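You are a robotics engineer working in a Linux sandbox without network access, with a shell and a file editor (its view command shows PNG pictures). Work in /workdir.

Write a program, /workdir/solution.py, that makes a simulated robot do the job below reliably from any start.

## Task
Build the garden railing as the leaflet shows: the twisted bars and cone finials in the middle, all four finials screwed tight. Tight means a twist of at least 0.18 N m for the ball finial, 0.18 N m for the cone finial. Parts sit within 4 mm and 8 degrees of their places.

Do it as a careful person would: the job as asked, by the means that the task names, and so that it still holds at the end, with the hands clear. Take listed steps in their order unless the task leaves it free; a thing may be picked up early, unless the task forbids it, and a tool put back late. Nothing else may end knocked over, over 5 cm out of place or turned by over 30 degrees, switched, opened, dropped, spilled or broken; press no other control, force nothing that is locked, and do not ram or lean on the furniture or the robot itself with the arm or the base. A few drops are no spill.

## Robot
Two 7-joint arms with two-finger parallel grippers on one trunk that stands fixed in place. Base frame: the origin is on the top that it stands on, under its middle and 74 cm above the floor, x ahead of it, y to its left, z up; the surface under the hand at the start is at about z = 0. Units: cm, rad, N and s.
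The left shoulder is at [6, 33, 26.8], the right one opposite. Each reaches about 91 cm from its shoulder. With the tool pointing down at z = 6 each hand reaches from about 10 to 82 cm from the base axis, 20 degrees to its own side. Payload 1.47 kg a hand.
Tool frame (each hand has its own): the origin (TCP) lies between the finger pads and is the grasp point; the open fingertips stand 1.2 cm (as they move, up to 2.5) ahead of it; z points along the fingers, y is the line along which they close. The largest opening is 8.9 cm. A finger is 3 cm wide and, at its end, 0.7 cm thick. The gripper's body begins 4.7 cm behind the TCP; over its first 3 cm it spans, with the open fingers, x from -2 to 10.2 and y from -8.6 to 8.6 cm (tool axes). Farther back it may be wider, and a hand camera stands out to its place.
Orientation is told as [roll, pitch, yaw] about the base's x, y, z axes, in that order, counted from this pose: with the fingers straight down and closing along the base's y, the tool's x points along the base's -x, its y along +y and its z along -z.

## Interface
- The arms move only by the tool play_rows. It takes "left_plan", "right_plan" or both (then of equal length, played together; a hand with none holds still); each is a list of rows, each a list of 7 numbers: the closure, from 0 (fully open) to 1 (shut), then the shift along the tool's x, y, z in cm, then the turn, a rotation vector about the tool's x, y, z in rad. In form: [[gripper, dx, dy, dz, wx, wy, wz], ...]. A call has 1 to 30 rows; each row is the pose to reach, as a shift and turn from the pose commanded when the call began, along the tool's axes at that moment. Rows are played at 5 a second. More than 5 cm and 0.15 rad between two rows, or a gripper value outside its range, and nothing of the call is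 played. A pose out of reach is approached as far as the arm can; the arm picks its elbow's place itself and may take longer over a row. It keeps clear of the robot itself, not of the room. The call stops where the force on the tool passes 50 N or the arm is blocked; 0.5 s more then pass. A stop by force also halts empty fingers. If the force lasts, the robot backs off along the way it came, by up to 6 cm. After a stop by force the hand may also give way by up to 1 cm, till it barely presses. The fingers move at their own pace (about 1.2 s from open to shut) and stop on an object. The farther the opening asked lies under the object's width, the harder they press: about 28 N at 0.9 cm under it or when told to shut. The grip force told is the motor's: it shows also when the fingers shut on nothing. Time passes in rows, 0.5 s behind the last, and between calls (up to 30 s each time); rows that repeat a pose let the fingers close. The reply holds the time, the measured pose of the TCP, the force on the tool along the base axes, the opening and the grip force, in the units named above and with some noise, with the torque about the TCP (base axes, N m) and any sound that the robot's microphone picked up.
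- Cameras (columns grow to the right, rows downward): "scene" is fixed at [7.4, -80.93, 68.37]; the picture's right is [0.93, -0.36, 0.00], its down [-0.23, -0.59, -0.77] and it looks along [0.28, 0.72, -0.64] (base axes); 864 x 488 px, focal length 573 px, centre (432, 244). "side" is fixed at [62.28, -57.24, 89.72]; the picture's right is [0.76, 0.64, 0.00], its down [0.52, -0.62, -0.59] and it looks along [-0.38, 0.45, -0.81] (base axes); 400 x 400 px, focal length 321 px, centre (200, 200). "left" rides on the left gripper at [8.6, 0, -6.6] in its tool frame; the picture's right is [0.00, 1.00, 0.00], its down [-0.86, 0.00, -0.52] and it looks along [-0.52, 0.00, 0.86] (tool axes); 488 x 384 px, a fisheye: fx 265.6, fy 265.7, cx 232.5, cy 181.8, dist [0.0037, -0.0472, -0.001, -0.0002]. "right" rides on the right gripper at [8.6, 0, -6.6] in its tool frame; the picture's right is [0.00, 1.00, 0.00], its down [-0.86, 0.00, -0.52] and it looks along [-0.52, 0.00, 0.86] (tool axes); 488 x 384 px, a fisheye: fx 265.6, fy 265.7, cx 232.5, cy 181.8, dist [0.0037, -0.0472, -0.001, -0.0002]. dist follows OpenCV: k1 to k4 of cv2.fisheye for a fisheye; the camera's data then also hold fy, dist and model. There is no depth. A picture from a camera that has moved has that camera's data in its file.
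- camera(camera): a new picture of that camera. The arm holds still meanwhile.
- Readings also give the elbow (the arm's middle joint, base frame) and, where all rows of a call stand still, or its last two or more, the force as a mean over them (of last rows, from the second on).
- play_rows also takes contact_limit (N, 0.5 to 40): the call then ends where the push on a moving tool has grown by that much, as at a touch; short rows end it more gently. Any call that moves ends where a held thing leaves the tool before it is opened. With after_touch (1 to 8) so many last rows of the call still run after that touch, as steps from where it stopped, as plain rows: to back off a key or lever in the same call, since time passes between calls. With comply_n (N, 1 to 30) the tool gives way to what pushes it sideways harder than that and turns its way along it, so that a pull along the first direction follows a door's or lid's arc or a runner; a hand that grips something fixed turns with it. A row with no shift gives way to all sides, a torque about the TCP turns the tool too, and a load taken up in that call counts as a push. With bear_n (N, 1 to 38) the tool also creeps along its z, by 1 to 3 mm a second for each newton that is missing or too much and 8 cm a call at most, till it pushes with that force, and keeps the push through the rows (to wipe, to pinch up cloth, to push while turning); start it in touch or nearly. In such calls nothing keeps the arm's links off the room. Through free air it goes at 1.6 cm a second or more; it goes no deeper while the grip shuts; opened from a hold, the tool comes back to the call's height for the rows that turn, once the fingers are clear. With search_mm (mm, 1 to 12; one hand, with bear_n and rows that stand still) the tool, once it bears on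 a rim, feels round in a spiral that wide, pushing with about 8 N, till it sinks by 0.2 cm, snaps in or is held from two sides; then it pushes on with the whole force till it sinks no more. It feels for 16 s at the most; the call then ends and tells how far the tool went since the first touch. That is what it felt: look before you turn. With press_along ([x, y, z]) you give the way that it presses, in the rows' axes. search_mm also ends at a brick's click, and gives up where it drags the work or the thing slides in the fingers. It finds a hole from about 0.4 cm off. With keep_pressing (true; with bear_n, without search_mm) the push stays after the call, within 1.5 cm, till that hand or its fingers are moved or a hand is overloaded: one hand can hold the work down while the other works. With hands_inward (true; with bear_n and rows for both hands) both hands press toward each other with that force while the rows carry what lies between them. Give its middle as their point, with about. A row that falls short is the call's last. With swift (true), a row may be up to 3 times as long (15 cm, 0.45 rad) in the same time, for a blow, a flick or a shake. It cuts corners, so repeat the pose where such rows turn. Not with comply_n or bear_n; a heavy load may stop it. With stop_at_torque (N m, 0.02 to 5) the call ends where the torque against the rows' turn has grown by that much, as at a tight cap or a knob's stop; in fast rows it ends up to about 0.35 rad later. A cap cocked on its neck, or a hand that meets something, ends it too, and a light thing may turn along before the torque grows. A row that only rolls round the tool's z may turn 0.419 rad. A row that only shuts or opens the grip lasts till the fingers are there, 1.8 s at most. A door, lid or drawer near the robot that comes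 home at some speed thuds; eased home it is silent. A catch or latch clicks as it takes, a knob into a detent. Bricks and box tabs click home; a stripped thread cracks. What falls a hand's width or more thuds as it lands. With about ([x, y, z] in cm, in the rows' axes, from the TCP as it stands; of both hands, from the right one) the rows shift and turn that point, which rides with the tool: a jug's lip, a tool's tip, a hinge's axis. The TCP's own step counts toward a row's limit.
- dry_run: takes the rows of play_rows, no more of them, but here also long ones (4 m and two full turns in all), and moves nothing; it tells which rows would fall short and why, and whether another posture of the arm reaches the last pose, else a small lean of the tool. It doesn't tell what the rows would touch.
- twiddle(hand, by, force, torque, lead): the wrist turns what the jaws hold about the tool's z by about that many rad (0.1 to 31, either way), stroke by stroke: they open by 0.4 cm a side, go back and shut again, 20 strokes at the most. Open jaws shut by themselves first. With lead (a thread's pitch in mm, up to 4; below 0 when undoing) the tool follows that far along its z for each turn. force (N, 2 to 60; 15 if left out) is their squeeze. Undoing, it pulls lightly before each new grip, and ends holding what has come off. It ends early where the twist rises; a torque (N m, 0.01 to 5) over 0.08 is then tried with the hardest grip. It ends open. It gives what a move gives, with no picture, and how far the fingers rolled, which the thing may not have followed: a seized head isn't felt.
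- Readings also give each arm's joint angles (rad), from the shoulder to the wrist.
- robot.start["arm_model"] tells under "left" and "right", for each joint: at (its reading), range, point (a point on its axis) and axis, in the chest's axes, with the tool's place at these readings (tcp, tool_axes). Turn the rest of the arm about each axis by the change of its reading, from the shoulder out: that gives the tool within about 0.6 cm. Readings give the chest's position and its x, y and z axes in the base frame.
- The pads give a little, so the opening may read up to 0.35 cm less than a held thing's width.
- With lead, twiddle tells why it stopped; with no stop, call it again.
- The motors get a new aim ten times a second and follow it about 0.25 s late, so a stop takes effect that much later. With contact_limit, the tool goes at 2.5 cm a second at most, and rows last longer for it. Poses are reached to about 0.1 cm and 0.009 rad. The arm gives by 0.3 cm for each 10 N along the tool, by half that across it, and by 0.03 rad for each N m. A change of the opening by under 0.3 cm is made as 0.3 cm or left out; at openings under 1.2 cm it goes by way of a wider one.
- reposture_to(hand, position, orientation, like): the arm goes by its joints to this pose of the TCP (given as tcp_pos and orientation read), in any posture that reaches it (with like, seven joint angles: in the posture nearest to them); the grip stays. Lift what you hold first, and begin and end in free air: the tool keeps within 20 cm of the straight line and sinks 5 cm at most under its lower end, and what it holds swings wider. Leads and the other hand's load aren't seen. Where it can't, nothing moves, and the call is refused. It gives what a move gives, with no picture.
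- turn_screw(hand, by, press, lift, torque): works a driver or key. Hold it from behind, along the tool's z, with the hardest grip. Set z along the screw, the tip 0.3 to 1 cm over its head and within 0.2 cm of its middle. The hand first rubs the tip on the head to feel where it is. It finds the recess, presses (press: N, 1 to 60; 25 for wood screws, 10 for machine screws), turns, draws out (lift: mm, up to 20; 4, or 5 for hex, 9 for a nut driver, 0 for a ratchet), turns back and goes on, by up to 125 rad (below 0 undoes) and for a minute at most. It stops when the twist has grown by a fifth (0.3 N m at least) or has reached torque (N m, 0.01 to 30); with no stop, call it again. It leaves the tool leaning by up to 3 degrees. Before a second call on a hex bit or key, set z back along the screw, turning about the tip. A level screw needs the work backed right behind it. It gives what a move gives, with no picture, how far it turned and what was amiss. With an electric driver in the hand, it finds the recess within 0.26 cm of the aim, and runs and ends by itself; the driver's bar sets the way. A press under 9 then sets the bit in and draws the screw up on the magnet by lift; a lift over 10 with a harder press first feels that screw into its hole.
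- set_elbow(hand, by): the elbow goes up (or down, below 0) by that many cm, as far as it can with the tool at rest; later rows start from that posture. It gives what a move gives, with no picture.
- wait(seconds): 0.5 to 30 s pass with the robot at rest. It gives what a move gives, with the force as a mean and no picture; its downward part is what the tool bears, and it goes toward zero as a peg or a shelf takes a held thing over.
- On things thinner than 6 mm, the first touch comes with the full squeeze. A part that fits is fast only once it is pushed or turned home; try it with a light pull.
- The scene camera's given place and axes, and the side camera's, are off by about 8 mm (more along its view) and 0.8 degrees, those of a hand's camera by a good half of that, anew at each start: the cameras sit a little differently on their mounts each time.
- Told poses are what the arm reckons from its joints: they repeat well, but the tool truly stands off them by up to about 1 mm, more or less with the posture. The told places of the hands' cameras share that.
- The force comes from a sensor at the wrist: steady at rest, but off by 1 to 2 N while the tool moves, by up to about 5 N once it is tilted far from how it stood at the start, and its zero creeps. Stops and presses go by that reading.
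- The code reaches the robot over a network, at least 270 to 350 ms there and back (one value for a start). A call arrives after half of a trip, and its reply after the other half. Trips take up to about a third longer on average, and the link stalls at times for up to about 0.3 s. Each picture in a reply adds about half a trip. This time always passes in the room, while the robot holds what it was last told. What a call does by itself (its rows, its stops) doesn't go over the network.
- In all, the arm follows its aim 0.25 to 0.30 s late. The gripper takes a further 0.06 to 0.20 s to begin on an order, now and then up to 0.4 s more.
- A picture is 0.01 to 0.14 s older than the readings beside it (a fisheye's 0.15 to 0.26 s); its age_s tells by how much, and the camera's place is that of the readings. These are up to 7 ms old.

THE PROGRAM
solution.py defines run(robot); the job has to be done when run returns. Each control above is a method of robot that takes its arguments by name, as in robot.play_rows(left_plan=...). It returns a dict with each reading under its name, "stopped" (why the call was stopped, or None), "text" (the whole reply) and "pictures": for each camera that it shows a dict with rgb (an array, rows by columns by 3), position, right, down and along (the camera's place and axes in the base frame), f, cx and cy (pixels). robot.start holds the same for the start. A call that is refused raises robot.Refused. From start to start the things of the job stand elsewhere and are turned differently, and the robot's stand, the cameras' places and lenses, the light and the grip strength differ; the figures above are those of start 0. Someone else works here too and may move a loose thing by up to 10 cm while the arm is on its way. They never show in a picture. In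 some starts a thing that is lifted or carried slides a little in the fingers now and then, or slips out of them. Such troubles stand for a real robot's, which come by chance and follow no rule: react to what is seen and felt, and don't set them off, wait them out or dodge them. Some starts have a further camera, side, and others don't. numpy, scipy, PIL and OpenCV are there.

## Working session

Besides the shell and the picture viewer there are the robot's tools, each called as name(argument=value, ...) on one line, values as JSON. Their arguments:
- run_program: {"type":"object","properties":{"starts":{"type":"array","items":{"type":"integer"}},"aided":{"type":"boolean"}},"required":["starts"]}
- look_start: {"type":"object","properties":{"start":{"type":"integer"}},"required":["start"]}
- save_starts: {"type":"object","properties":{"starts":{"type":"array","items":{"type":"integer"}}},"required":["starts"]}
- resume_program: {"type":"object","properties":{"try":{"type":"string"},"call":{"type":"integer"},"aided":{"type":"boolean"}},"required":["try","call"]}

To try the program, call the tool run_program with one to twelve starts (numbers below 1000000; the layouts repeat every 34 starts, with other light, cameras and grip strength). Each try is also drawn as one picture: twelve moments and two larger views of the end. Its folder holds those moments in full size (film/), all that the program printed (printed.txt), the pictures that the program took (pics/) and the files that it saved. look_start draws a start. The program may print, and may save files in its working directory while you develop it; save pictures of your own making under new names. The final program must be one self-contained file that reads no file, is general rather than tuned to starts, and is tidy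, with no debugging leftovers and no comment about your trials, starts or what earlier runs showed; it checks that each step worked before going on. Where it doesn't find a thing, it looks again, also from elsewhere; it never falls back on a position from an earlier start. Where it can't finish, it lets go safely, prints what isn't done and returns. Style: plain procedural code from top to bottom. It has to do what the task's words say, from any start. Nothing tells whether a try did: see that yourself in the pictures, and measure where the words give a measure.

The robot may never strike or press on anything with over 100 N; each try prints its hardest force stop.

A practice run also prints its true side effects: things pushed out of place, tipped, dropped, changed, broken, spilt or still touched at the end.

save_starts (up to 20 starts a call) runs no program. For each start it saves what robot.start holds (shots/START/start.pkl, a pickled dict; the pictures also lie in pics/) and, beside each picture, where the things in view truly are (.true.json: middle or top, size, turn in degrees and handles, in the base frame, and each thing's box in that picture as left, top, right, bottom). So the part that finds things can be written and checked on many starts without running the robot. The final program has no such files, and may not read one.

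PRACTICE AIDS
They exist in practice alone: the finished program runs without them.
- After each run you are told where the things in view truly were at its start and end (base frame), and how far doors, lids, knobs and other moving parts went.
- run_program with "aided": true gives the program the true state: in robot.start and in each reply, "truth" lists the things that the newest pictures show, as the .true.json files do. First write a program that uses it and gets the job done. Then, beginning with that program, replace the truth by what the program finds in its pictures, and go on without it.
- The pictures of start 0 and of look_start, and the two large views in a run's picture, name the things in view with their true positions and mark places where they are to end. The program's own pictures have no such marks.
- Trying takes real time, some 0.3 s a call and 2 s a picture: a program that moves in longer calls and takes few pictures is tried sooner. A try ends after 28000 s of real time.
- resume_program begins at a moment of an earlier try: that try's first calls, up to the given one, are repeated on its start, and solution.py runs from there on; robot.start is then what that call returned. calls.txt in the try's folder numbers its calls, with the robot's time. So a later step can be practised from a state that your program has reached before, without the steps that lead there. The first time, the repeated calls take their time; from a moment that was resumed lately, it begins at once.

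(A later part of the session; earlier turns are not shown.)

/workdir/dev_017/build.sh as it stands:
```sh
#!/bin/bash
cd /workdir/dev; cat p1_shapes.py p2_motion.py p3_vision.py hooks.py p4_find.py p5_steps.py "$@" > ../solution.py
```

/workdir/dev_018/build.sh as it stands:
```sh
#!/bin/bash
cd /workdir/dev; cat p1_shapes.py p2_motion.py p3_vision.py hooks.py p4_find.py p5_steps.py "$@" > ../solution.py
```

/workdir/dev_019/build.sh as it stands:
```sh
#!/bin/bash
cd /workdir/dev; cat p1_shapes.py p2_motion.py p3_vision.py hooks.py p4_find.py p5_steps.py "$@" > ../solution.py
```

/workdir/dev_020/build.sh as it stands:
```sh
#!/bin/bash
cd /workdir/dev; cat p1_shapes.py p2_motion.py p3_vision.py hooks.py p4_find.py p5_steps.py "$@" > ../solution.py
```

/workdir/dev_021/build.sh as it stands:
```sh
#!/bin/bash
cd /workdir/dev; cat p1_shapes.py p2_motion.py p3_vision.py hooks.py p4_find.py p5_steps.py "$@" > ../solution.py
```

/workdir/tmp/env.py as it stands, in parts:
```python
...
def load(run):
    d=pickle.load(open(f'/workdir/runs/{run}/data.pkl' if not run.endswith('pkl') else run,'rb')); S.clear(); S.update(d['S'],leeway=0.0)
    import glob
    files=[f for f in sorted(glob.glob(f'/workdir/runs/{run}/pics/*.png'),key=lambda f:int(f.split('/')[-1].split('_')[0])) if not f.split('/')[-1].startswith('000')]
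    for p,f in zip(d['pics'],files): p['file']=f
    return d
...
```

```bash
cd /workdir && sed -n 1,460p dev/p5_steps.py
```

```text
# ---------------------------------------------------------------- planning a carry

STEPS = [("twisted", -4.0), ("twisted", 4.0), ("plain", -12.0), ("plain", 12.0), ("straight", 0.0),
         *[("knuckle", x) for x in SOCKET_X], ("scrolled", 0.0),
         ("cone", -4.0), ("cone", 4.0), ("ball", -12.0), ("ball", 12.0)]
NAMES = {"twisted": "twisted bar", "plain": "plain bar", "straight": "straight rail", "scrolled": "scrolled rail",
         "knuckle": "knuckle", "cone": "cone finial", "ball": "ball finial"}
PIN_TOP, THREAD_START = SOCKET_FLOOR + BAR_LENGTH, 20.0
SEAT_Z = {"twisted": 1.2, "plain": 1.2, "straight": 14.7, "knuckle": 15.5, "scrolled": 18.5, "cone": 19.3, "ball": 19.3}
GRIPS = {  # height of the gripped point on the upright part, its width there, and how far the fingertips go past it
    "twisted": (12.85, 1.2, 0.63), "plain": (12.85, 1.2, 0.63), "straight": (0.4, 2.4, 1.0), "scrolled": (0.4, 2.4, 1.0),
    "knuckle": (1.5, 2.7, 1.2), "ball": (2.55, 2.7, 0.65), "cone": (2.2, 2.58, 1.2)}
SYMMETRY = {"twisted": 4, "plain": 4, "straight": 2, "scrolled": 2, "knuckle": 12, "ball": 12, "cone": 12}
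TWIST = 0.28  # N m to which the finials are screwed
TURNING_TIPS = {"cone": 21.0, "ball": 21.9}  # height of the fingertips while they spin a finial; at a ball they pass over the scroll
TIGHTENING_TIPS = {"cone": 20.9, "ball": 21.42}  # and while they tighten it, on either side of the scroll
SLANTS = [  # grips on a lying round part: (tilt along it, side of the camera, roll round it, cost)
    *[(tilt, side, 0, 0) for tilt, side in ((0.4, -1), (0.56, -1), (0.5, 1), (0.95, 1), (1.05, 1), (1.15, 1))],
    *[(0.55, side, roll, 1 + 4 * abs(roll)) for side in (1, -1) for roll in (0.35, -0.35, 0.55, -0.55)]]


def entry_z(kind):
    return SOCKET_TOP if kind in BARS else PIN_TOP


def hover_z(kind):
    return entry_z(kind) + 1.3 + SLIP * (kind in BARS) + 1.5 * (kind in RAILS) + 1.2 * (kind in FINIALS)


def grip_on(point, axes, width, bite):
    """The tool pose that has the point between the pads, with the fingertips clear of the table."""
    tool = pose(point, axes) @ pose((0.6 * axes[2, 0], 0, bite - tip_ahead(width)))
    tips = apply(tool, level(rectangle(1.5, width / 2 + 0.7), tip_ahead(width)))
    return raised(tool, max(0.13 - tips[:, 2].min(), 0))


def holds(kind, frame):
    """Ways to hold a part so that it can be seated or stood up: tool poses, and for each the part's pose in the tool frame."""
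    height, width, bite = GRIPS[kind]
    ways = []
    if kind in RAILS and lean(frame) > 0.2:
        return []
    if not lying(frame):
        for tilt in (0, 0.2, -0.2) if kind in RAILS else (0, 0.3, -0.3, 0.6, -0.6):
            turned = [frame @ flat_pose(0, 0, 0, spin) for spin in spins(SYMMETRY[kind])]
            tools = [grip_on(apply(own, (0, 0, height)), own[:3, :3] @ turn((0, tilt, 0)) @ DOWNWARD, width, bite) for own in turned]
            ways.append({"helds": [inverse(tool) @ own for tool, own in zip(tools, turned)], "tools": tools, "cost": 4 * abs(tilt)})
    else:
        slants = SLANTS
        if kind in BARS:
            height, slants = 13.1 if kind == "twisted" else 10, [(tilt, 1, 0, 0) for tilt in (0.55, 0.8, 1.0)]
        for tilt, side, roll, cost in slants:
            for end in [frame, frame @ pose((0, 0, KNUCKLE_HIGH), DOWNWARD)][:1 + (kind == "knuckle")]:
                level_axes = tool_pose((0, 0, 0), heading(end[:3, 2]), tilt)[:3, :3] * (side, side, 1)
                tool = grip_on(apply(end, (0, 0, height)), turn(roll * end[:3, 2]) @ level_axes, width, 1.1)
                own = inverse(tool) @ end
                ways.append({"helds": [own @ flat_pose(0, 0, 0, heading(own[1, :2]) - np.pi / 2)], "tools": [tool], "cost": cost})
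    return [dict(way, kind=kind, height=height, width=width, open=width + play_room, cost=way["cost"] + extra)
            for play_room, extra in ((2.6, 0), (1.3, 3)) for way in ways]


def rough_holds(thing):
    """Ways to hold a part anyhow, only to bring it to a better place; the easiest that have room round the gripper."""
    kind, frame = thing["kind"], thing["pose"]
    axis, ways, boxes = frame[:3, 0 if kind in RAILS else 2], [], fixtures([thing, *of_kind("rest")])
    if kind in PROFILES:
        piece = apply(frame, SHAPES[kind]["points"]) - middle_of(kind, frame)
        starts = [(0, aside, yaw, 0, lying(frame) * (abs(np.sin(yaw)) + 2 * abs(np.sin(2 * yaw))) + abs(aside))
                  for yaw in spins(12) for aside in (0, 0.8, -0.8)]
    else:
        piece = (level(rectangle(1.2, 0.4), 0)[:, [2, 0, 1]] if kind in RAILS else level(rectangle(0.65, 0.65), 0)) @ frame[:3, :3].T
        starts = [(offset, 0, yaw, -np.arcsin(axis[2]) * np.cos(yaw), abs(offset) / 2)
                  for yaw in spins(2) for offset in (0, 2, -2, 4.5, -4.5, 7, -7)[:5 if kind in BARS else 7]]
    leans = [(0, 0), (0.5, 0), (-0.5, 0), (0, 0.3), (0, -0.3), (0, 0.6), (0, -0.6), (0.9, 0), *product((0.5, -0.5), (0.35, -0.35))]
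    for (offset, aside, yaw, slope, cost), (pitch, roll), bite, play_room in product(starts, leans, (1.0, 0.5), (2.6, 1.1)):
        axes = tool_pose((0, 0, 0), heading(axis) + yaw, slope + pitch, roll)[:3, :3]
        across = piece @ axes[:, 1]
        point = middle_of(kind, frame) + offset * axis + aside * axes[:, 0] + (across.max() + across.min()) / 2 * axes[:, 1]
        tool, width = grip_on(point, axes, np.ptp(across), bite), np.ptp(across)
        spheres = hand_spheres(width + play_room)
        room = (box_distance(boxes, apply(tool, spheres[:, :3])) - spheres[:, 3]).min()
        cost += 2 * abs(pitch) + 4 * abs(roll) + 2 * (pitch > 0.6) + (bite < 1) + 1.5 * (play_room < 2) - 2 * min(room - 1, 0)
        ways += [{"helds": [inverse(tool) @ frame], "tools": [tool], "cost": cost, "kind": kind, "width": width,
                  "open": width + play_room, "rough": True}] * bool(room > 0)
    return sorted(ways, key=lambda way: way["cost"])[:250 if S["leeway"] else 60]


def approach(tool):
    """Tool poses from which a thing is looked at and then taken."""
    return [raised(tool @ pose((0, 0, -5)), 3), tool @ pose((0, 0, -3)), tool]


def sightings(kind, held, above):
    """Tool poses from which the seat under this pose shows on either side of the held part, and a bar's end against the table."""
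    tool = above @ inverse(held)
    across, eye = tool[:3, 1], tool @ LENS
    back = np.cross(across, UP) * np.sign(np.cross(across, UP) @ (tool[:3, 0] + 0.5 * tool[:3, 2]))
    gaze = np.arctan2(-eye[:3, 2] @ back, -eye[2, 2])
    away = max((eye[2, 3] - entry_z(kind)) * np.tan(gaze - 0.4) - (eye - tool)[:3, 3] @ back, -2.5)
    beyond = above[:3, 3] + np.linspace(0, above[2, 3] / (eye - above)[2, 3], 20)[:, None] * (above - eye)[:3, 3]
    for more in (0, -1, 1, -2, 2, -3, 3, 4, 5, 6, 0):
        shifts = [(away + more) * back + side * 3.0 * across for side in (1, -1)]
        if kind not in BARS or any(box_distance(boxes_of(S["foot"]), beyond + shift).min() > 1.5 for shift in shifts):
            break
    return [shifted(tool, shift) for shift in shifts]


def seatings(kind, held, x):
    """Tool paths that show the seat from both sides, and then bring the held part into it."""
    if kind in FINIALS and held[2, 2] > -0.99:
        return []
    options = []
    for spin in spins(SYMMETRY[kind]):
        seat = foot() @ flat_pose(x, 0, THREAD_START if kind in FINIALS else SEAT_Z[kind], spin)
        seated, above = seat @ inverse(held), raised(seat, hover_z(kind) - seat[2, 3])
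        strokes = [seated @ flat_pose(0, 0, 0, angle) for angle in (0.9, -0.9) if kind in FINIALS]
        options.append({"path": [*sightings(kind, held, above), above @ inverse(held), *strokes, seated], "spin": spin,
                        "cost": 0.5 * abs(np.cos(spin)) * (kind not in RAILS)})
    return options


def settings(held, places):
    """Tool paths that set a held part down at one of the (pose, cost) places; a steep tool leaves it leaning a little."""
    options = []
    for frame, cost in places:
        tool = max([frame @ flat_pose(0, 0, 0, spin) @ inverse(held) for spin in spins(1 + lying(frame))], key=lambda tool: -tool[2, 2])
        extra = max(lean(tool @ pose(axes=DOWNWARD)) - (1.12 if tool[2, 0] > 0.3 else 0.56 if tool[2, 0] < -0.3 else 0.8), 0)
        if extra < 0.14:
            hinge = np.cross(tool[:3, 2], -UP)
            tip = pose(frame[:3, 3] + UP * 1.15 * np.sin(extra), turn(hinge / max(norm(hinge), 1e-9) * extra))
            tool = tip @ shifted(tool, -frame[:3, 3])
            options.append({"path": [raised(tool, 4), tool @ pose((0, 0, -4)), tool], "cost": cost + 5 * extra, "frame": frame})
    return options


def plan_carry(thing, places, deliveries, rough=False):
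    """Hands and holds with which the thing can be taken at one of the (pose, cost) places, and delivered; best first."""
    plans = []
    by_hold = zip(*[rough_holds(thing) if rough else holds(thing["kind"], frame) for frame, _ in places])
    for same in sorted(by_hold, key=lambda same: same[0]["cost"]):
        hold = same[0]
        if any(plan["sure"] and plan["cost"] < hold["cost"] for plan in plans):
            break
        paths = deliveries(hold["helds"][0])
        grips = [{"path": approach(tool), "held": held, "cost": cost, "frame": frame}
                 for each, (frame, cost) in zip(same, places) for tool, held in zip(each["tools"], each["helds"])]
        for hand in HANDS if paths else ():
            takes = roomy(choose(hand, grips, hold["open"], skip=[thing, *of_kind("rest")], alone=True))
            gives = takes and roomy(choose(hand, paths, hold["width"] + 1, skip=[thing], alone=True))
            if gives:
                sure = all((rough or best["room"] > 0.55) and not best["flip"] and not failures(hand, best) for best in (takes[0], gives[0]))
                plans.append(dict(hold, hand=hand, takes=takes, sure=sure,
                                  score=takes[0]["score"] + gives[0]["score"] - hold["cost"] - 0.5 * (hand != S["busy"])))
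    return sorted(plans, key=lambda plan: -plan["score"])


def roomy(ranked):
    return [option for option in ranked if option["room"] > 0]


def free_places(thing, rest):
    """Places on free parts of the table, with their costs, for the thing resting in this pose."""
    far, right, left = S["edges"]
    spots = np.array([(a, b, 1.5) for a in np.arange(14, min(far, 80) - 8, 4) for b in np.arange(right + 10, left - 9, 4)])
    room = box_distance(fixtures([thing]) + column("left") + column("right"), spots)
    reach = np.min([abs(np.linalg.norm((spots - shoulder(hand))[:, :2], axis=1) - 40) for hand in HANDS], 0)
    cost = np.linalg.norm(spots - thing["pose"][:3, 3], axis=1) / 25 - np.minimum(room, 12) / 3 + reach / 20
    cost += 100 * ((room < 4.5) | (reach > 19))
    body, places = load_spheres(thing["kind"], rest), []
    while len(places) < 80 and cost.min() < 50:
        k = cost.argmin()
        frames = [flat_pose(*spots[k, :2], 0, spin) for spin in spins(12)]
        places += [(frame @ rest, cost[k]) for frame in frames
                   if (box_distance(fixtures([thing]), apply(frame, body[:, :3])) - body[:, 3]).min() > 2.5]
        cost[np.linalg.norm(spots - spots[k], axis=1) < 9] = 100
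    return [(frame, price - places[0][1]) for frame, price in places]


def good_places(thing, rest, deliveries):
    """The free places from which the thing, resting in this pose, is best taken on, and the least score of doing so."""
    places = free_places(thing, rest)
    symmetric = thing["kind"] in PROFILES and not lying(rest)
    plans = plan_carry(thing, [(frame, 0) for frame, _ in places[::12 if symmetric else 1]], deliveries) if places else []
    least = plans[0]["score"] - 1 if plans else -np.inf
    good = [take["frame"] for plan in plans for take in plan["takes"] if plan["score"] - plan["takes"][0]["score"] + take["score"] > least]
    return [(frame, cost) for frame, cost in places
            if any(apart(frame, each)[0] < 0.1 and (symmetric or apart(frame, each)[1] < 0.1) for each in good)], least


def tipped(kind, angle):
    """The pose of a part on the table with its middle over the origin: a rail rolled, or another part tilted, by the angle."""
    return grounded(kind, pose(axes=turn((angle, 0, 0) if kind in RAILS else (0, angle, 0))) @ pose((0, 0, -MIDDLES[kind])))


def plan_stopover(thing, to_seat, to_beat):
    """Plans that put the thing down where it is taken on better: upright or, if that is awkward, lying."""
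    kind, frame = thing["kind"], thing["pose"]
    plans, rest, landing = [], np.eye(4), np.eye(4)
    if kind in PROFILES or kind in BARS and not lying(frame):
        upright, then = good_places(thing, rest, to_seat)
        plans = [dict(plan, places=upright, score=min(plan["score"], then) - 1.5)
                 for plan in plan_carry(thing, [(frame, 0)], lambda held: settings(held, upright))[:1]]
        if max([to_beat] + [plan["score"] for plan in plans]) > 2:
            return plans
    if kind in RAILS:
        roll = roll_of(frame)
        landing = tipped(kind, np.copysign(max(abs(roll) - 0.75, min(abs(roll), 0.7)), roll))
    elif lying(frame):
        rest, landing = tipped(kind, np.pi / 2), tipped(kind, np.pi / 2 if kind in BARS else lean(frame))
    if kind in PROFILES and lying(frame):
        places, least = good_places(thing, rest, lambda held: settings(held, upright))
        then = min(least, then) - 1.5
    else:
        places, then = good_places(thing, rest, to_seat)
    places = [(place @ inverse(rest) @ landing, cost) for place, cost in places]
    return plans + [dict(plan, places=places, score=min(plan["score"], then) - 1.5)
                    for plan in plan_carry(thing, [(frame, 0)], lambda held: settings(held, places), rough=True)[:1]]


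def on_railing(thing):
    """Whether a loose part touches the railing, where it may be in the way."""
    body = load_spheres(thing["kind"], thing["pose"])[3 * (thing["kind"] in BARS):]
    return (box_distance([box for part in (S["foot"], *built()) for box in boxes_of(part)], body[:, :3]) - body[:, 3]).min() < 0.5


def plan_step(kind, x):
    """Chooses a part and how to carry it: to its seat, or to a better place on the table, or not at all (None)."""
    def to_seat(held):
        return seatings(kind, held, x)

    for things in ([thing for thing in loose(kind) if on_railing(thing)], loose(kind)):
        plans = [(thing, plan) for thing in things if kind in BARS or lean(thing["pose"]) < 0.2
                 for plan in plan_carry(thing, [(thing["pose"], 0)], to_seat)[:1]]
        for thing in sorted(things, key=lambda thing: norm(thing["pose"][:3, 3] - apply(foot(), (x, 0, 0)))):
            to_beat = max([plan["score"] for _, plan in plans], default=-np.inf)
            if to_beat < (-np.inf if thing.get("stowed") else 3):
                plans += [(thing, plan) for plan in plan_stopover(thing, to_seat, to_beat)]
        if plans:
            return max(plans, key=lambda pair: pair[1]["score"])
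    return loose(kind)[0], None


def drags(thing):
    """Tool paths that set the shut fingertips on a part and draw it to where it has more room."""
    kind, frame = thing["kind"], thing["pose"]
    body, boxes = load_spheres(kind, frame)[3 * (kind in BARS):], fixtures([thing, *of_kind("rest")])

    def merit(way):
        moved = body[:, :3] + way * np.array([1, 2, 4, 6])[:, None, None]
        room = np.minimum(box_distance(boxes, moved) - body[:, 3], 4)
        reach = min(abs(norm((moved[-1].mean(0) - shoulder(hand))[:2]) - 40) for hand in HANDS)
        return room.min(1).sum() + room.mean() - reach / 4 - 20 * (not on_table(moved[-1].mean(0), 4))

    way = max((turn((0, 0, angle))[:, 0] for angle in spins(16)), key=merit)
    middle, along = line_of(kind, frame) if kind not in PROFILES else (middle_of(kind, frame), np.zeros(3))
    top = apply(frame, SHAPES[kind]["points"])[:, 2].max() - middle[2] if kind in PROFILES else 0.7
    leans = [(0, 0), *[pair for angle in (0.2, -0.2, 0.45, -0.45) for pair in ((angle, 0), (0, angle))]]
    options = []
    for offset, yaw, (pitch, roll) in product((0, 2, -2, 4, -4, 6, -6)[:7 if along.any() else 1], spins(4), leans):
        tool = tool_pose(middle + offset * along + top * UP + 0.4 * way, heading(way) + yaw, pitch, roll) @ pose((0, 0, -tip_ahead(0)))
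        options.append({"path": [raised(tool, 5), raised(tool, 0.6), shifted(raised(tool, 0.6), 5 * way)],
                        "cost": abs(offset) / 4 + 3 * abs(pitch + roll)})
    return options


# ---------------------------------------------------------------- taking a part and setting it down

def recognise(thing, view):
    """Fits the thing in a close picture. It has to show as thought, unless it has been found there for the second time."""
    kind, before = thing["kind"], thing["pose"]
    middle = middle_of(kind, before)
    views = views_for(kind, middle, [view], besides(thing))
    frame, quality = refit(kind, before, views, (10, 6, 4, 3, 2, 2))
    if quality == 0:
        frame, quality = refit(kind, before, [view], (6, 4, 3, 2, 2))
    share = overlap(views, kind, frame)
    alike = share > 0.65 and quality + share > 1.15 if kind in PROFILES else quality > 0.4
    bores = bores_shown(views, frame) if kind == "knuckle" and lean(frame) < 0.2 else []
    debug("refit", kind, frame[:3, 3] - before[:3, 3], round(lean(frame), 2), round(quality, 2), round(share, 2), np.array(bores))
    if alike and min(bores, default=1) > 0.15:
        thing["pose"] = frame
    elif share < 0.15 or not doubted(kind, before):
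        S["doubts"].append(middle)
        raise Astray(f"the {NAMES[kind]} is not where it was")


def withdraw(hand, by):
    slide(hand, S["aim"][hand] @ pose((0, 0, -3)), step=1.0)
    slide(hand, raised(S["aim"][hand], by))


def take(thing, plan):
    """Grips the thing and lifts it. Returns the hold, or None if it has to be planned anew."""
    hand, kind = plan["hand"], thing["kind"]
    employ(hand)
    set_gap(hand, plan["open"])
    option = go(plan["takes"])
    if option is None:
        return None
    label("take " + kind)
    own = inverse(thing["pose"]) @ option["path"][-1]
    for k in range(2):
        if slide(hand, approach(thing["pose"] @ own)[k], contact_limit=8):
            blame(option)
            raise Astray(f"something is in the way to the {NAMES[kind]}")
        if not (k and kind in BARS and not lying(thing["pose"])):
            recognise(thing, look(hand))
    tr(kind, thing["pose"][:3, 3])
    grip = thing["pose"] @ own
    grip = raised(grip, max(0.13 - apply(grip, level(rectangle(1.5, plan["width"] / 2 + 0.7), tip_ahead(plan["width"])))[:, 2].min(), 0))
    blocked = slide(hand, raised(grip, 0.8), step=0.5, contact_limit=5) or slide(hand, grip, step=0.2, contact_limit=4)
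    narrowest, widest = (0.4, plan["open"]) if "rough" in plan else (plan["width"] - 0.45, plan["width"] + 0.45)
    if blocked and apart(tool_now(hand), grip)[0] > 0.45 or not narrowest < set_gap(hand, 0) < widest:
        say("bad grip", hand)
        blame(option)
        set_gap(hand, plan["open"])
        withdraw(hand, 3)
        raise Astray(f"the {NAMES[kind]} cannot be gripped as planned")
    say("grip", hand)
    deeper = (tool_now(hand)[2, 3] - (thing["pose"] @ own)[2, 3]) * UP
    held, stood = shifted(option["held"], -grip[:3, :3].T @ deeper), thing["pose"]
    hold = dict(plan, thing=thing, held=held, gripped=held, stood=tool_now(hand) @ held)
    hold["width"], thing["pose"], S["hold"] = gap_now(hand) if "rough" in plan else plan["width"], None, hold
    way = stood[:3, 2] if kind in BARS and not lying(stood) else UP
    slide(hand, shifted(grip, way * (5.5 + SLIP * (kind in BARS))), step=1.0)
    check_hold()
    if kind in BARS and lying(stood) and "rough" not in plan:
        pause()
        measure_held(hold, [look(hand)])
    return hold


def check_hold():
    if gap_now(S["hold"]["hand"]) < EMPTY:
        raise Astray(f"the {NAMES[S['hold']['kind']]} has left the fingers")


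def carry(hold, options):
    """Takes the held part to the first pose of the best option, and returns that."""
    load = load_spheres(hold["kind"], hold["held"])
    option = go(choose(hold["hand"], options, hold["width"] + 1), load)
    if option is None:
        raise Astray(f"there is no way for the {NAMES[hold['kind']]}")
    return option


def release(hold, by=2.6):
    set_gap(hold["hand"], hold["width"] + by)
    S["hold"] = None


def land(hold, tool):
    """Lowers the held part onto the table, where it rests with the tool at about this pose, and lets go."""
    hand, rolled = hold["hand"], abs(tool[2, 1])
    if not slide(hand, raised(tool, 0.9), step=0.3, contact_limit=4):
        slide(hand, raised(tool, -1.0), step=0.08, contact_limit=2.5)
    say(f"landed {tool_now(hand)[2, 3] - tool[2, 3]:.2f}", hand)
    check_hold()
    if hold["kind"] in PROFILES and tool_now(hand)[2, 3] - tool[2, 3] > 1.4:
        slide(hand, raised(S["aim"][hand], 4))
        raise Astray(f"something lies under the {NAMES[hold['kind']]}")
    if rolled > 0.4:
        slide(hand, raised(S["aim"][hand], 0.4))
    release(hold, 2.6 - 2 * rolled)
    withdraw(hand, 4)


def find_again(thing):
    """Looks how a part has come to rest."""
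    short = missing(thing["kind"])
    take_stock([], [thing])
    if missing(thing["kind"]) > short:
        raise Astray(f"the {NAMES[thing['kind']]} is not where it was put")


def set_down(hold):
    """Puts the held part on its free place, and looks how it has come to rest if it was only roughly held."""
    label("set " + hold["kind"])
    thing, option = hold["thing"], carry(hold, settings(hold["held"], hold["places"]))
    land(hold, option["path"][-1])
    thing["pose"] = option["frame"]
    if "rough" in hold:
        find_again(thing)


def drag(thing):
    """Draws a part that cannot be gripped where it lies toward open table, with the fingertips pressed on it."""
    ranked = [option for hand in HANDS for option in choose(hand, drags(thing), 0, skip=[thing, *of_kind("rest")], alone=True)]
    for option in sorted(roomy(ranked), key=lambda option: -option["score"])[:4]:
        hand, (_, first, last) = option["hand"], option["path"]
        employ(hand)
        set_gap(hand, 0)
        if go([option]):
            if slide(hand, first, step=0.5, contact_limit=3) or slide(hand, raised(first, -1.5), step=0.15, contact_limit=3):
                way = (last - first)[:3, 3]
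                play(hand, [shifted(S["aim"][hand], way * share) for share in np.arange(1, 17) / 16],
                     bear_n=5, press_along=[float(v) for v in -S["aim"][hand][2, :3]])
                thing["pose"] = shifted(thing["pose"], 0.6 * way)
            say("dragged", hand)
            slide(hand, raised(S["aim"][hand], 6))
            set_gap(hand, OPEN)
            return find_again(thing)
    raise Stuck(f"neither hand can get at the {NAMES[thing['kind']]}")


def put_aside(hold):
    """Puts the held part back where it was taken, or else on a free place."""
    kind, stood = hold["kind"], hold["stood"]
    thing, tool = {"kind": kind, "pose": stood}, stood @ inverse(hold["held"])
    back = [] if on_railing(thing) else [{"path": [raised(tool, 5.5 + SLIP), tool], "cost": 0}]
    elsewhere = settings(hold["held"], free_places(thing, grounded(kind, shifted(stood, -middle_of(kind, stood)))))
    for options in (back, elsewhere):
        try:
            option = carry(hold, options)
            if options is elsewhere or "stowed" not in hold["thing"]:
                return land(hold, option["path"][-1])
            if enter(hold, stood, BLOCK_TOP) and lower(hold, BLOCK_FLOOR - 0.6, 0.2, 5):
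                release(hold)
                return withdraw(hold["hand"], 4)
            lift(hold, BLOCK_TOP + 2)
        except Astray as trouble:
            print(f"{trouble}; trying another way to put it down")


def give_back():
    """Frees the hand of what is still in it; at the last by lowering that beside the railing till it touches."""
    hold = S["hold"]
    if hold is None:
        return
    hand = hold["hand"]
    if gap_now(hand) > EMPTY:
        put_aside(hold)
    if S["hold"] and gap_now(hand) > EMPTY:
        along, across, _ = (inverse(foot()) @ held_pose(hold))[:3, 3]
        if abs(along) < 19 and abs(across) < 9:
            side = np.sign((shoulder(hand) - foot()[:3, 3]) @ foot()[:3, 1])
            slide(hand, shifted(S["aim"][hand], foot()[:3, 1] * (9 * side - across)), contact_limit=4)
        slide(hand, raised(S["aim"][hand], -held_height(hold)), step=0.3, contact_limit=4)
    if S["hold"]:
        release(hold)
        withdraw(hand, 4)


# ---------------------------------------------------------------- putting a part in its place

def held_pose(hold):
    return tool_now(hold["hand"]) @ hold["held"]


def held_height(hold):
    return held_pose(hold)[2, 3]


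def lower(hold, height, step=0.08, limit=2.5):
    """Lowers the held part till its foot is at this height. Returns whether it touched something before."""
    hand = hold["hand"]
    touched = slide(hand, raised(S["aim"][hand], height - held_height(hold)), step=step, contact_limit=limit)
    check_hold()
```

```bash
cd /workdir && sed -n 460,923p dev/p5_steps.py
```

```text
    check_hold()
    return bool(touched)


def lift(hold, height):
    slide(hold["hand"], raised(S["aim"][hold["hand"]], height - held_height(hold)), step=1.0)
    check_hold()


def shift_to(hold, spot, height, step=0.1):
    """Shifts the held part till its foot is over the spot at this height. Returns whether it touched something before."""
    miss = np.r_[spot, height] - held_pose(hold)[:3, 3]
    touched = slide(hold["hand"], shifted(S["aim"][hold["hand"]], miss), step=step, contact_limit=3)
    check_hold()
    return bool(touched)


def measure_held(hold, views):
    """Fits the part's pose in the fingers anew: how it has swung, and how it has slid unless that has been felt."""
    kind, gauged, base = hold["kind"], hold.get("gauged", False), hold["held"]
    views = [without(view, drawn(besides())) for view in views]
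    if kind in PROFILES:
        base = hold["gripped"] @ pose(UP * gauged * (inverse(hold["gripped"]) @ base)[2, 3])
    about, back = base @ pose((0, 0, hold["height"])), pose((0, 0, -hold["height"]))
    model = SHAPES["bar end" if kind in BARS else kind]

    def best(starts, across, depth, pitch):
        fits = []
        for slid, swung in starts:
            start = nudged(about, (0, 0, -slid, 0, swung, 0))
            spread = (across, max(across, 0.1), depth, 0.01, pitch, 0.01 if kind in RAILS else 1e-4)
            x, quality = fit(lambda x: [(view, model, view["tool"] @ nudged(start, x) @ back) for view in views],
                             spread, swell=model["swell"])
            fits.append((quality - 0.01 * slid - min(0.3 * abs(swung), 0.09), x + (0, 0, -slid, 0, swung, 0), nudged(start, x) @ back))
        debug("held", kind, len(starts), *[np.round(v, 2) for v in max(fits, key=lambda entry: entry[0])[:2]])
        return max(fits, key=lambda entry: entry[0])

    if kind not in BARS:
        swings, across = ((0, 0.15, -0.15), 0.3) if kind in RAILS else ((0, 0.3, -0.3)[:1 + 2 * (kind in FINIALS)], 0.01)
        quality, x, held = best([(0, swung) for swung in swings], across, 0.3, 0.05)
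        if abs(x[2]) < (0.4 if kind in RAILS else 0.25) or gauged:
            swung = kind in RAILS or abs(x[4]) > 0.1
            quality, x, held = best([(0, x[4] * swung)], 0.3 if kind in RAILS else 0.03, 1e-4, 0.05 if swung else 0.003)
    elif held_by_pin(hold) and not gauged:
        quality, x, held = best([(slid, 0) for slid in (0, 1.5, 3, 4.5)], 0.1, 1.0, 0.003)
    else:
        quality, x, held = best([(0, swung) for swung in (0, 0.05, -0.05, 0.12, -0.12)], 0.1, 1e-4, 0.05)
        if quality < 0.65:
            quality, x, held = best([(0, swung) for swung in np.arange(-1.19, 0.6, 0.07)], 0.1, 1e-4, 0.05)
    if quality > 0.25:
        hold["held"] = held
    if kind in FINIALS:
        if apart(hold["held"], hold["gripped"])[1] > 0.14:
            raise Astray(f"the {NAMES[kind]} has swung in the fingers")
        hold["held"] = pose(hold["held"][:3, 3], hold["gripped"][:3, :3])


def measure_seat(hold, views, x):
    """Fits the railing anew, and returns the frame of the foot as it is best taken for this seat."""
    kind = hold["kind"]
    views = [without(view, [(SHAPES[kind], view["tool"] @ hold["held"])]) for view in views]
    if not find_railing(views):
        raise Astray("the railing is not where it was")
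    if kind in BARS:
        return fit_pose([without(view, drawn(besides(S["foot"]))) for view in views], SHAPES["foot"], foot(),
                        (0.2, 0.2, 0, 0, 0, 0.02), (3, 2, 2))[0]
    if kind in FINIALS:
        top = joined([(SHAPES[thing["kind"]], thing["seat"]) for thing in built() if thing["kind"] not in BARS])
        found, quality = fit_pose(views, top, foot(), (0.15, 0.15, 0, 0, 0, 0.01), (3, 2, 2))
        debug("top", (inverse(foot()) @ found)[:2, 3], round(quality, 2))
        return found
    shifts = []
    for place in (-4, 4) if kind in RAILS else (x,):
        pin = foot() @ pose((place, 0, SOCKET_FLOOR))
        found, quality = fit_pose(views, SHAPES["pin"], pin, (0.15, 0.15, 0, 0, 0, 0), (4, 3, 2, 2))
        debug("pin", (inverse(pin) @ found)[:2, 3], round(quality, 2))
        shifts += [found[:3, 3] - pin[:3, 3]] * (quality > 0.4)
    return shifted(foot(), np.mean(shifts, 0)) if shifts else foot()


def sight(hold, x, spin):
    """Looks at the held part and its seat from two sides. Returns the seat."""
    hand, kind, views = hold["hand"], hold["kind"], []
    for spot in sightings(kind, hold["held"], foot() @ flat_pose(x, 0, hover_z(kind), spin)):
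        if slide(hand, spot, contact_limit=6):
            lift(hold, held_height(hold) + 2)
        pause()
        views.append(look(hand))
    check_hold()
    measure_held(hold, views)
    return measure_seat(hold, views, x) @ flat_pose(x, 0, SEAT_Z[kind], spin)


def come_over(hold, seat, entry):
    """Brings the held part's foot down to just over the rim of a seat. Returns whether it touched something before.

    A ball finial comes down a little farther in, and only then moves over: its foot is as wide as the scroll leaves room.
    """
    hand, steps = hold["hand"], [(seat, 0.9, 0.2), (seat, 0.3, 0.1)]
    if hold["kind"] == "ball":
        inside = shifted(seat, 0.3 * inward(seat))
        steps = [(inside, 1.3, 0.3), (inside, 0.2, 0.1), (seat, 0.2, 0.06)]
    slide(hand, raised(steps[0][0], max(held_height(hold), entry + 1.3) - seat[2, 3]) @ inverse(hold["held"]))
    for frame, height, step in steps:
        if shift_to(hold, frame[:2, 3], entry + height, step):
            return True
    debug("over", (inverse(seat) @ held_pose(hold))[:2, 3])
    return False


def inward(seat):
    """The direction along the railing from a seat toward the middle."""
    return foot()[:3, 0] * np.sign(foot()[:3, 0] @ (foot() - seat)[:3, 3])


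def gauge(hold, seat):
    """Touches the rim of the seat with the part, a little off its middle, to learn how low the part is in the fingers."""
    hand, entry = hold["hand"], entry_z(hold["kind"])
    across = S["aim"][hand][:3, 1]
    aside = across * np.copysign(0.9 if hold["kind"] in BARS else 0.6, across @ (foot() - seat)[:3, 3])
    if come_over(hold, shifted(seat, aside), entry):
        lift(hold, held_height(hold) + 0.5)
    if lower(hold, min(held_height(hold) - 1.0, entry - 0.6), 0.06, 2):
        slid = held_height(hold) - entry
        debug("gauge", round(slid, 2), reading(hand, "contact_force"))
        hold.update(held=shifted(hold["held"], -slid * tool_now(hand)[2, :3]), gauged=True)
    lift(hold, hover_z(hold["kind"]))


def press(hold, rolls=(0, 0, 0), **how):
    """Bears down on the held part while it is turned about its axis by these angles."""
    hand, part = hold["hand"], S["aim"][hold["hand"]] @ hold["held"]
    play(hand, [part @ flat_pose(0, 0, 0, roll) @ inverse(hold["held"]) for roll in rolls],
         bear_n=5, press_along=[float(v) for v in -S["aim"][hand][2, :3]], **how)
    say(f"press {held_height(hold):.2f}", hand)
    check_hold()


def entered(hold, entry):
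    return held_height(hold) < entry - (0.11 if hold["kind"] in FINIALS else 0.45)


def try_in(hold, seat, entry):
    """Lowers the held part from over its seat till it touches. Returns whether it got as low as the rim."""
    if not come_over(hold, seat, entry):
        lower(hold, entry - 0.8, 0.06 if hold["kind"] in FINIALS else 0.08)
    if hold["kind"] in BARS and entry - 0.45 < held_height(hold) < entry - 0.1:
        lower(hold, entry - 0.8, limit=5)
    tr(hold["kind"], seat[:3, 3])
    say(f"in {held_height(hold) - entry:.2f}", hold["hand"])
    return held_height(hold) < entry + 0.2


def held_by_pin(hold):
    return hold["kind"] in BARS and gap_now(hold["hand"]) < 1.0


def turn_in(hold, seat, entry):
    """Tries a bar that may have turned in the fingers at one angle after another, till it goes in."""
    for angle in (0.11, -0.11, 0.22, -0.22, 0.33, -0.33):
        if entered(hold, entry):
            return
        lift(hold, entry + 1.3)
        debug("turn", angle)
        if not try_in(hold, seat @ flat_pose(0, 0, 0, angle), entry):
            return


def hop_in(hold, seat, entry):
    """Sets the part lightly on one spot after another, the likeliest first, till it goes in."""
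    spots = np.stack(np.meshgrid(*[np.linspace(-0.4, 0.4, 33)] * 2), -1)
    chance = sum(weight * np.exp(-0.5 * (spots ** 2).sum(2) / spread ** 2) for weight, spread in ((1, 0.07), (0.06, 0.16)))
    turns = np.array([1, -1, 0, 1, -1, 0, 1, -1]) * 0.007 * (hold["kind"] in RAILS)
    for angle in turns[:8 if hold["kind"] in BARS else 5]:
        if entered(hold, entry):
            return
        chance[abs(spots - (inverse(seat) @ held_pose(hold))[:2, 3]).max(2) < 0.06] *= 0.4 if angle else 0.1
        aim = spots[np.unravel_index(cv2.blur(chance, (5, 5)).argmax(), chance.shape)]
        chance[abs(spots - aim).max(2) < 0.06] *= 0.6
        lift(hold, entry + 1.3)
        debug("hop", aim)
        if not try_in(hold, seat @ flat_pose(*aim, 0, angle), entry):
            return


def sits_right(hold):
    """Whether a part that went lower than the rim did so by going in, rather than by swinging in the fingers."""
    if hold["kind"] in RAILS:
        seen = dict(hold, gauged=True)
        pause()
        measure_held(seen, [look(hold["hand"])])
        return apart(seen["held"], hold["held"])[1] < 0.04
    return hold["kind"] not in FINIALS or held_height(hold) > THREAD_START - 0.25


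def enter(hold, seat, entry):
    """Lowers the held part over the rim of its seat, feeling for the way in if need be. Returns whether it went in."""
    if try_in(hold, seat, entry):
        if hold["kind"] in PROFILES and not entered(hold, entry):
            press(hold, search_mm=3)
        if held_by_pin(hold):
            turn_in(hold, seat, entry)
        hop_in(hold, seat, entry)
    return entered(hold, entry) and sits_right(hold)


def push_home(hold):
    """Lowers a part that has entered its seat as far as it goes. Returns whether it has come to rest on something."""
    kind = hold["kind"]
    wiggle = {"rolls": np.array([1, 0, -1, 0, 1, 0, -1, 0]) * (0.01 if kind in RAILS else 0.1)}
    for help_it in (wiggle if kind in RAILS else {"search_mm": 2}, wiggle, None):
        touched = lower(hold, SEAT_Z[kind] - 0.7, 0.2, 5)
        say(f"down {held_height(hold) - SEAT_Z[kind]:.2f}", hold["hand"])
        if not touched or held_height(hold) < SEAT_Z[kind] + 0.4 or not help_it:
            return touched
        press(hold, **help_it)


def run_down(hand, kind, axis):
    """Spins a finial that sits on its pin till it begins to resist."""
    yaw, height = heading(-tool_now(hand)[:2, 0]), TURNING_TIPS[kind] + tip_ahead(GRIPS[kind][1])
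    label("screw")
    for _ in range(9):
        reply = keep(S["robot"].twiddle(hand=hand, by=6.2, force=15, lead=0.1))
        S["aim"][hand], S["closure"][hand], S["hold"] = tool_now(hand), 1 - gap_now(hand) / OPEN, None
        say("twiddle", hand)
        if reply["stopped"]:
            return
        slide(hand, tool_pose((*axis, height + 0.3), yaw), step=0.2, contact_limit=6)
        slide(hand, raised(S["aim"][hand], height - tool_now(hand)[2, 3]), step=0.1, contact_limit=6)


def leave_seat(hand, width):
    set_gap(hand, width + 1.6)
    S["hold"] = None
    slide(hand, raised(S["aim"][hand], max(PIN_TOP + 9.5 - S["aim"][hand][2, 3], 0)))


def straddle(thing, x, tips, offset, yaws, stroke):
    """Brings a hand's open fingers down round a finial on its pin, shifted by offset toward the middle of the railing.

    Returns the hand and the tool poses at the two ends of a stroke, or None.
    """
    width, seat, options = GRIPS[thing["kind"]][1], foot() @ pose((x, 0, 0)), []
    for yaw in yaws:
        tool = tool_pose(seat[:3, 3] + offset * inward(seat) + (tips + tip_ahead(width)) * UP, heading(foot()[:3, 0]) + yaw)
        ends = [seat @ flat_pose(0, 0, 0, angle) @ inverse(seat) @ tool for angle in (stroke, -stroke)]
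        options.append({"path": [raised(tool, 7), tool, *ends], "cost": 0})
    for hand in (S["busy"], other(S["busy"])):
        ranked = choose(hand, options, width + 1.6, skip=[thing], alone=True)
        if roomy(ranked):
            employ(hand)
            set_gap(hand, width + 1.6)
            option = go(ranked)
            if option and not slide(hand, option["path"][1], step=0.4, contact_limit=5):
                slide(hand, raised(S["aim"][hand], option["path"][1][2, 3] - tool_now(hand)[2, 3]), step=0.1, contact_limit=5)
                return hand, option["path"][2:]
            leave_seat(hand, width)
    return None


def tighten(thing, x):
    """Turns a finial in short, slow strokes with the hardest grip.

    Returns whether it has resisted the full twist twice, or None if the fingers find no finial there.
    """
    kind, width, stops = thing["kind"], GRIPS[thing["kind"]][1], 0
    hand, ends = straddle(thing, x, TIGHTENING_TIPS[kind], 0.6, spins(2), 0.3) or (None, None)
    if hand is None:
        return False
    label("tighten")
    for _ in range(8):
        slide(hand, ends[0], contact_limit=6)
        if set_gap(hand, 0) < 1.0:
            leave_seat(hand, width)
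            return None
        stopped = play(hand, [between(*ends, share) for share in np.arange(1, 31) / 30], stop_at_torque=TWIST)
        say(f"stroke {apart(ends[0], tool_now(hand))[1]:.2f}", hand)
        set_gap(hand, width + 1.0)
        stops += "torque grew" in (stopped or "")
        if stops == 2:
            break
    leave_seat(hand, width)
    return stops == 2


def fasten(thing, x):
    """Makes a finial tight, spinning it farther on as long as it is not down. Returns the same as tighten."""
    kind = thing["kind"]
    for _ in range(3):
        tight = thing["pose"][2, 3] < SEAT_Z[kind] + 0.35 and tighten(thing, x)
        if tight or tight is None:
            return tight
        hand, _ = straddle(thing, x, TURNING_TIPS[kind], 0, spins(4), 0.9) or (None, None)
        if hand:
            run_down(hand, kind, apply(foot(), (x, 0, 0))[:2])
            leave_seat(hand, GRIPS[kind][1])
        thing["pose"] = foot() @ pose((x, 0, SEAT_Z[kind]))
    return False


def inspect(kind, x):
    """Looks at a seat from the side. Returns the pose of the part that is there, or None."""
    model, best = SHAPES[kind], (None, 0.36)
    if kind in BARS:
        model = dict(model, points=np.maximum(model["points"], (-1, -1, 9)))
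    label("check " + kind)
    yaws = sorted(heading(foot()[:3, 1]) + np.array([0, 0.5, -0.5, np.pi, np.pi + 0.5, np.pi - 0.5]),
                  key=lambda yaw: abs(wrap(yaw - heading(-S["aim"][S["busy"]][:2, 0]))))
    for first in (0, 3):
        for view in view_at(apply(foot(), (x, 0, 18)), (22, 27, 33), np.roll(yaws, first), (-0.3, 0)):
            best = max([best, *seat_fits(view, kind, model, x)], key=lambda entry: entry[1])
        tr(kind, apply(foot(), (x, 0, SEAT_Z[kind])))
        if best[0] is not None:
            break
    return best[0]


def seat_fits(view, kind, model, x):
    """Poses and merits of a part that is in its seat, or stuck above it."""
    fit_railing([without(view, [(SHAPES[kind], foot() @ pose((x, 0, SEAT_Z[kind])))])], foot())
    fits = []
    for rise in (0, 0.7, 1.4, 2.1, 2.8, 3.5):
        frame, quality = fit_pose([view], model, foot() @ pose((x, 0, SEAT_Z[kind] + rise)),
                                  (0.05, 0.05, 0.3, 0, 0.02 * (kind in RAILS), 0), (4, 3, 2, 2))
        fits.append((frame, quality - 0.1 * (rise > 0)))
    debug("check", kind, [(round(frame[2, 3] - SEAT_Z[kind], 2), round(quality, 2)) for frame, quality in fits])
    return fits


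def bring_in(hold, x, option):
    """Measures the held part and its seat, and brings the one into the other."""
    kind = hold["kind"]
    for attempt in range(5):
        railing, held = foot(), hold["held"]
        seat = sight(hold, x, option["spin"])
        if apart(railing, foot())[0] > 1.5 or apart(held, hold["held"])[1] > 0.2:
            option = carry(hold, seatings(kind, hold["held"], x))
            continue
        if not hold.get("gauged") and (attempt or kind in BARS + FINIALS):
            gauge(hold, seat)
            seat = sight(hold, x, option["spin"])
        seat = seat @ flat_pose(0, 0, 0, (0, 0, 0.1, -0.1, 0)[attempt] * (kind in BARS))
        if enter(hold, seat, entry_z(kind)) and (kind in FINIALS or push_home(hold)):
            return
        hold["gauged"] = False
        lift(hold, hover_z(kind))
    blame(option)
    raise Astray(f"the {NAMES[kind]} does not go in")


def put(hold, x):
    """Carries the held part into its seat and lets go. Returns whether it was felt to be home."""
    hand, kind = hold["hand"], hold["kind"]
    label("put " + kind)
    option = carry(hold, seatings(kind, hold["held"], x))
    try:
        bring_in(hold, x, option)
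        home = abs(held_height(hold) - SEAT_Z[kind]) < 0.45
        if kind in FINIALS:
            run_down(hand, kind, held_pose(hold)[:2, 3])
    except Astray:
        if gap_now(hand) > EMPTY:
            raise
        home = False
    leave_seat(hand, hold["width"])
    hold["thing"]["pose"] = foot() @ pose((x, 0, SEAT_Z[kind]))
    return home


def confirm(thing, x, home):
    """Checks a part that was put in its seat, and counts it as built if it is right. Returns whether it is."""
    kind, found = thing["kind"], inspect(thing["kind"], x)
    if kind in FINIALS:
        thing["pose"] = thing["pose"] if found is None else found
        home = tighten(thing, x) if found is None else fasten(thing, x)
        found = None if home is None else inspect(kind, x)
    if found is None:
        print(f"The {NAMES[kind]} does not show in its seat; looking for it on the table.")
        forget(thing)
        survey(kind)
        forget(*[each for each in loose(kind) if home and apart(each["pose"], thing["pose"])[0] < 1.5])
        if not (home and missing(kind)):
            return False
        found = thing["pose"]
        S["things"].append(thing)
    thing["pose"] = found
    thing.pop("stowed", None)
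    if abs(found[2, 3] - SEAT_Z[kind]) < (0.6 if home else 0.3) and (home or kind not in FINIALS):
        thing["seat"] = flat_pose(x, 0, SEAT_Z[kind], 0)
        move_foot(foot())
    elif kind in FINIALS:
        raise Stuck(f"the {NAMES[kind]} does not get tight")
    return "seat" in thing


# ---------------------------------------------------------------- the job

def build_in(kind, x):
    """Does one step of the leaflet, looking the table over again whenever something has gone astray."""
    stale = False
    for _ in range(20):
        thing = None
        try:
            if stale or not loose(kind):
                survey(kind)
                stale = False
            if not loose(kind):
                raise Stuck(f"no loose {NAMES[kind]} is found")
            for S["leeway"] in (0.0, 1.0):
                thing, plan = plan_step(kind, x)
                if plan:
                    break
            if plan is None:
                debug("PLAN drag", kind, thing["pose"][:3, 3], round(lean(thing["pose"]), 2))
                drag(thing)
                continue
            debug("PLAN", kind, x, plan["hand"], round(plan["score"], 1), round(plan["cost"], 1), "stop" * ("places" in plan), "rough" * ("rough" in plan), thing["pose"][:3, 3], round(lean(thing["pose"]), 2))
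            hold, S["leeway"] = take(thing, plan), 0.0
            if hold and "places" in hold:
                set_down(hold)
            elif hold and confirm(thing, x, put(hold, x)):
                return
        except (Astray, ValueError, S["robot"].Refused) as trouble:
            print(f"{trouble}; looking again")
            debug("ASTRAY", trouble, "" if isinstance(trouble, Astray) else __import__("traceback").format_exc())
            dev_count()
            give_back()
            forget(thing)
            stale, S["leeway"] = True, 0.0
    raise Stuck(f"the {NAMES[kind]} cannot be fitted")


def get_bearings():
    for _ in range(3):
        try:
            return first_survey()
        except (Astray, ValueError, S["robot"].Refused) as trouble:
            print(f"{trouble}; looking again")
            debug("ASTRAY", trouble, __import__("traceback").format_exc())
    raise Stuck("the foot rail is not found")


def run(robot):
    robot = Spy(robot)
    S.clear()
    S.update(robot=robot, reply=robot.start, arm={}, things=[], room=[], failed=[], doubts=[], hold=None, leeway=0.0, busy="left", dice=np.random.default_rng(0),
             mount={hand: np.zeros(6) for hand in HANDS}, parked=dict.fromkeys(HANDS, False), closure=dict.fromkeys(HANDS, 0.0))
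    S["aim"] = {hand: tool_now(hand) for hand in HANDS}
    load_arms(robot.start)
    todo = list(STEPS)
    try:
        get_bearings()
        while todo:
            build_in(*todo[0])
            del todo[0]
        print("The railing is built and all four finials are tight.")
    except Stuck as trouble:
        give_back()
        print(f"Stopped: {trouble}. Not done: {', '.join(NAMES[kind] for kind, _ in todo)}.")
    finally:
        dev_save()
    for hand in (S["busy"], other(S["busy"])):
        park(hand)
```

```bash
cd /workdir && dev/build.sh; cat tmp/env.py; grep -n "calibrate\|ASTRAY" runs/019_start241/log.txt | head; python3 - <<'E'
import pickle
d=pickle.load(open('runs/019_start241/data.pkl','rb'))
print([p['label'] for p in d['pics'][:50]])
E
```

```text
import sys,pickle
sys.path.insert(0,'/workdir/tmp')
src=''.join(open(f'/workdir/dev/{n}').read() for n in open('/workdir/dev/parts.txt').read().split())
exec(src)
from mont import mont
def load(run):
    d=pickle.load(open(f'/workdir/runs/{run}/data.pkl' if not run.endswith('pkl') else run,'rb')); S.clear(); S.update(d['S'],leeway=0.0)
    import glob
    files=[f for f in sorted(glob.glob(f'/workdir/runs/{run}/pics/*.png'),key=lambda f:int(f.split('/')[-1].split('_')[0])) if not f.split('/')[-1].startswith('000')]
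    for p,f in zip(d['pics'],files): p['file']=f
    return d
def rgb_of(p): return p['rgb'] if 'rgb' in p else cv2.imread(p['file'])[:,:,::-1].copy()
def view_of(p):
    v=dict(p,rgb=rgb_of(p)); v['dist']=[float(k) for k in v['dist']]; v['image']=cv2.GaussianBlur(np.float32(v['rgb']),(0,0),.6); v['free']=np.ones(v['image'].shape[:2],np.uint8)
    if v['hand']: remount(v)
    return v
def overlay(v,items,box=None,sc=3,g=.7):
    x0,y0,x1,y1=box or (0,0,v['rgb'].shape[1],v['rgb'].shape[0])
    im=np.uint8(255*(v['rgb'][y0:y1,x0:x1,::-1]/255.)**g); im=cv2.resize(im,None,fx=sc,fy=sc,interpolation=cv2.INTER_CUBIC)
    for it in items:
        if isinstance(it,np.ndarray): px=project(v,it)
        else:
            m=outline(v,apply(it[1],it[0]['points']),it[0])
            if not m: continue
            px=m[3]
        for p in px:
            q=((p-(x0,y0)+.5)*sc-.5)
            if abs(q).max()<1e4: cv2.circle(im,(int(q[0]*16),int(q[1]*16)),16,(0,255,0),-1,cv2.LINE_AA,4)
    return im
def save(ims,cols): cv2.imwrite('/workdir/tmp/a.png',mont(ims,cols,1))
def truths(d):
    allt={}
    for T in [d['start'].get('truth',[])]+[p['truth'] or [] for p in d['pics']]:
        for t in T: allt[t['name'],tuple(np.round(np.array(t['centre'])/2)) if t['name'] not in ('foot rail','railing leaflet','bar block','rail rest') else 0]=t
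    out=[]
    for t in allt.values():
        if not any(u['name']==t['name'] and norm(np.array(u['centre'])-t['centre'])<1 for u in out): out.append(t)
    return out
SURVEY=[136,137,138,139,140,141,142,144,145,153,157,158]
KIND={'foot rail':'foot','plain bar':'plain','twisted bar':'twisted','copper knuckle':'knuckle','straight rail':'straight','scrolled rail':'scrolled','ball finial':'ball','cone finial':'cone','bar block':'block','rail rest':'rest','railing leaflet':'leaflet'}
HALF={'foot':2.3,'plain':9.5,'twisted':9.5,'knuckle':1.5,'straight':.4,'scrolled':1.6,'ball':1.95,'cone':2.75,'block':2,'rest':.6,'leaflet':13.3}
LOG=[]
def debug(*a): LOG.append(a)
def compare(things,T):
    out=[]
    for t in things:
        grp=[g for g in (RAILS,BARS,('knuckle',),FINIALS) if t['kind'] in g]
        if not grp: continue
        C=[u for u in T if KIND[u['name']] in grp[0]]
        if not C: out.append(t['kind'][:3]+'?'); continue
        mid=apply(t['pose'],(0,0,HALF[t['kind']])); u=min(C,key=lambda u:norm(mid-u['centre']))
        e=mid-u['centre']; tl=np.degrees(lean(t['pose'])); dt=abs(tl-u['tilt'])
        if t['kind'] in('knuckle','straight'): dt=min(dt,abs(180-tl-u['tilt']))
        bad=norm(e)>.6 or dt>15 or KIND[u['name']]!=t['kind']
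        out.append((bad,f"{'BAD ' if bad else ''}{t['kind'][:3]}{'/'+u['name'][:3] if KIND[u['name']]!=t['kind'] else ''} e{norm(e[:2]):.1f},{e[2]:.1f} t{tl:.0f}/{u['tilt']}"))
    return out
4:[36 p8] calibrate 8 [-0.001  0.091  0.021  0.001 -0.008  0.001  0.34  -0.174 -0.281  0.005  0.005  0.007  0.172 -0.146 -0.584  0.005  0.002 -0.   ] 0.95
33:[110 p19] calibrate 19 [-0.023  0.005 -0.     0.021 -0.029  0.052 -0.008 -0.176 -0.018 -0.003 -0.    -0.001 -0.267  0.104  0.03   0.003  0.005  0.002] 0.89
580:[1675 p191] ASTRAY the knuckle is not where it was
670:[1913 p220] ASTRAY the knuckle is not where it was
857:[2361 p284] ASTRAY the railing is not where it was
889:[2446 p296] ASTRAY the scrolled rail cannot be gripped as planned
920:[2526 p308] ASTRAY the scrolled rail cannot be gripped as planned
950:[2608 p320] ASTRAY the scrolled rail cannot be gripped as planned
982:[2692 p332] ASTRAY the scrolled rail cannot be gripped as planned
1011:[2760 p344] ASTRAY the scrolled rail is not where it was
['over', 'over', 'over', 'over', 'over', 'over', 'over', 'over', 'cal', 'cal', 'cal', 'cal', 'cal', 'cal', 'cal', 'cal', 'cal', 'cal', 'cal', 'block', 'block', 'study straight', 'study straight', 'study scrolled', 'study knuckle', 'study knuckle', 'study cone', 'study ball', 'study cone', 'take twisted', 'put twisted', 'put twisted', 'put twisted', 'put twisted', 'check twisted', 'take twisted', 'put twisted', 'put twisted', 'put twisted', 'put twisted', 'check twisted', 'take plain', 'put plain', 'put plain', 'put plain', 'put plain', 'check plain', 'take plain', 'put plain', 'put plain']
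```

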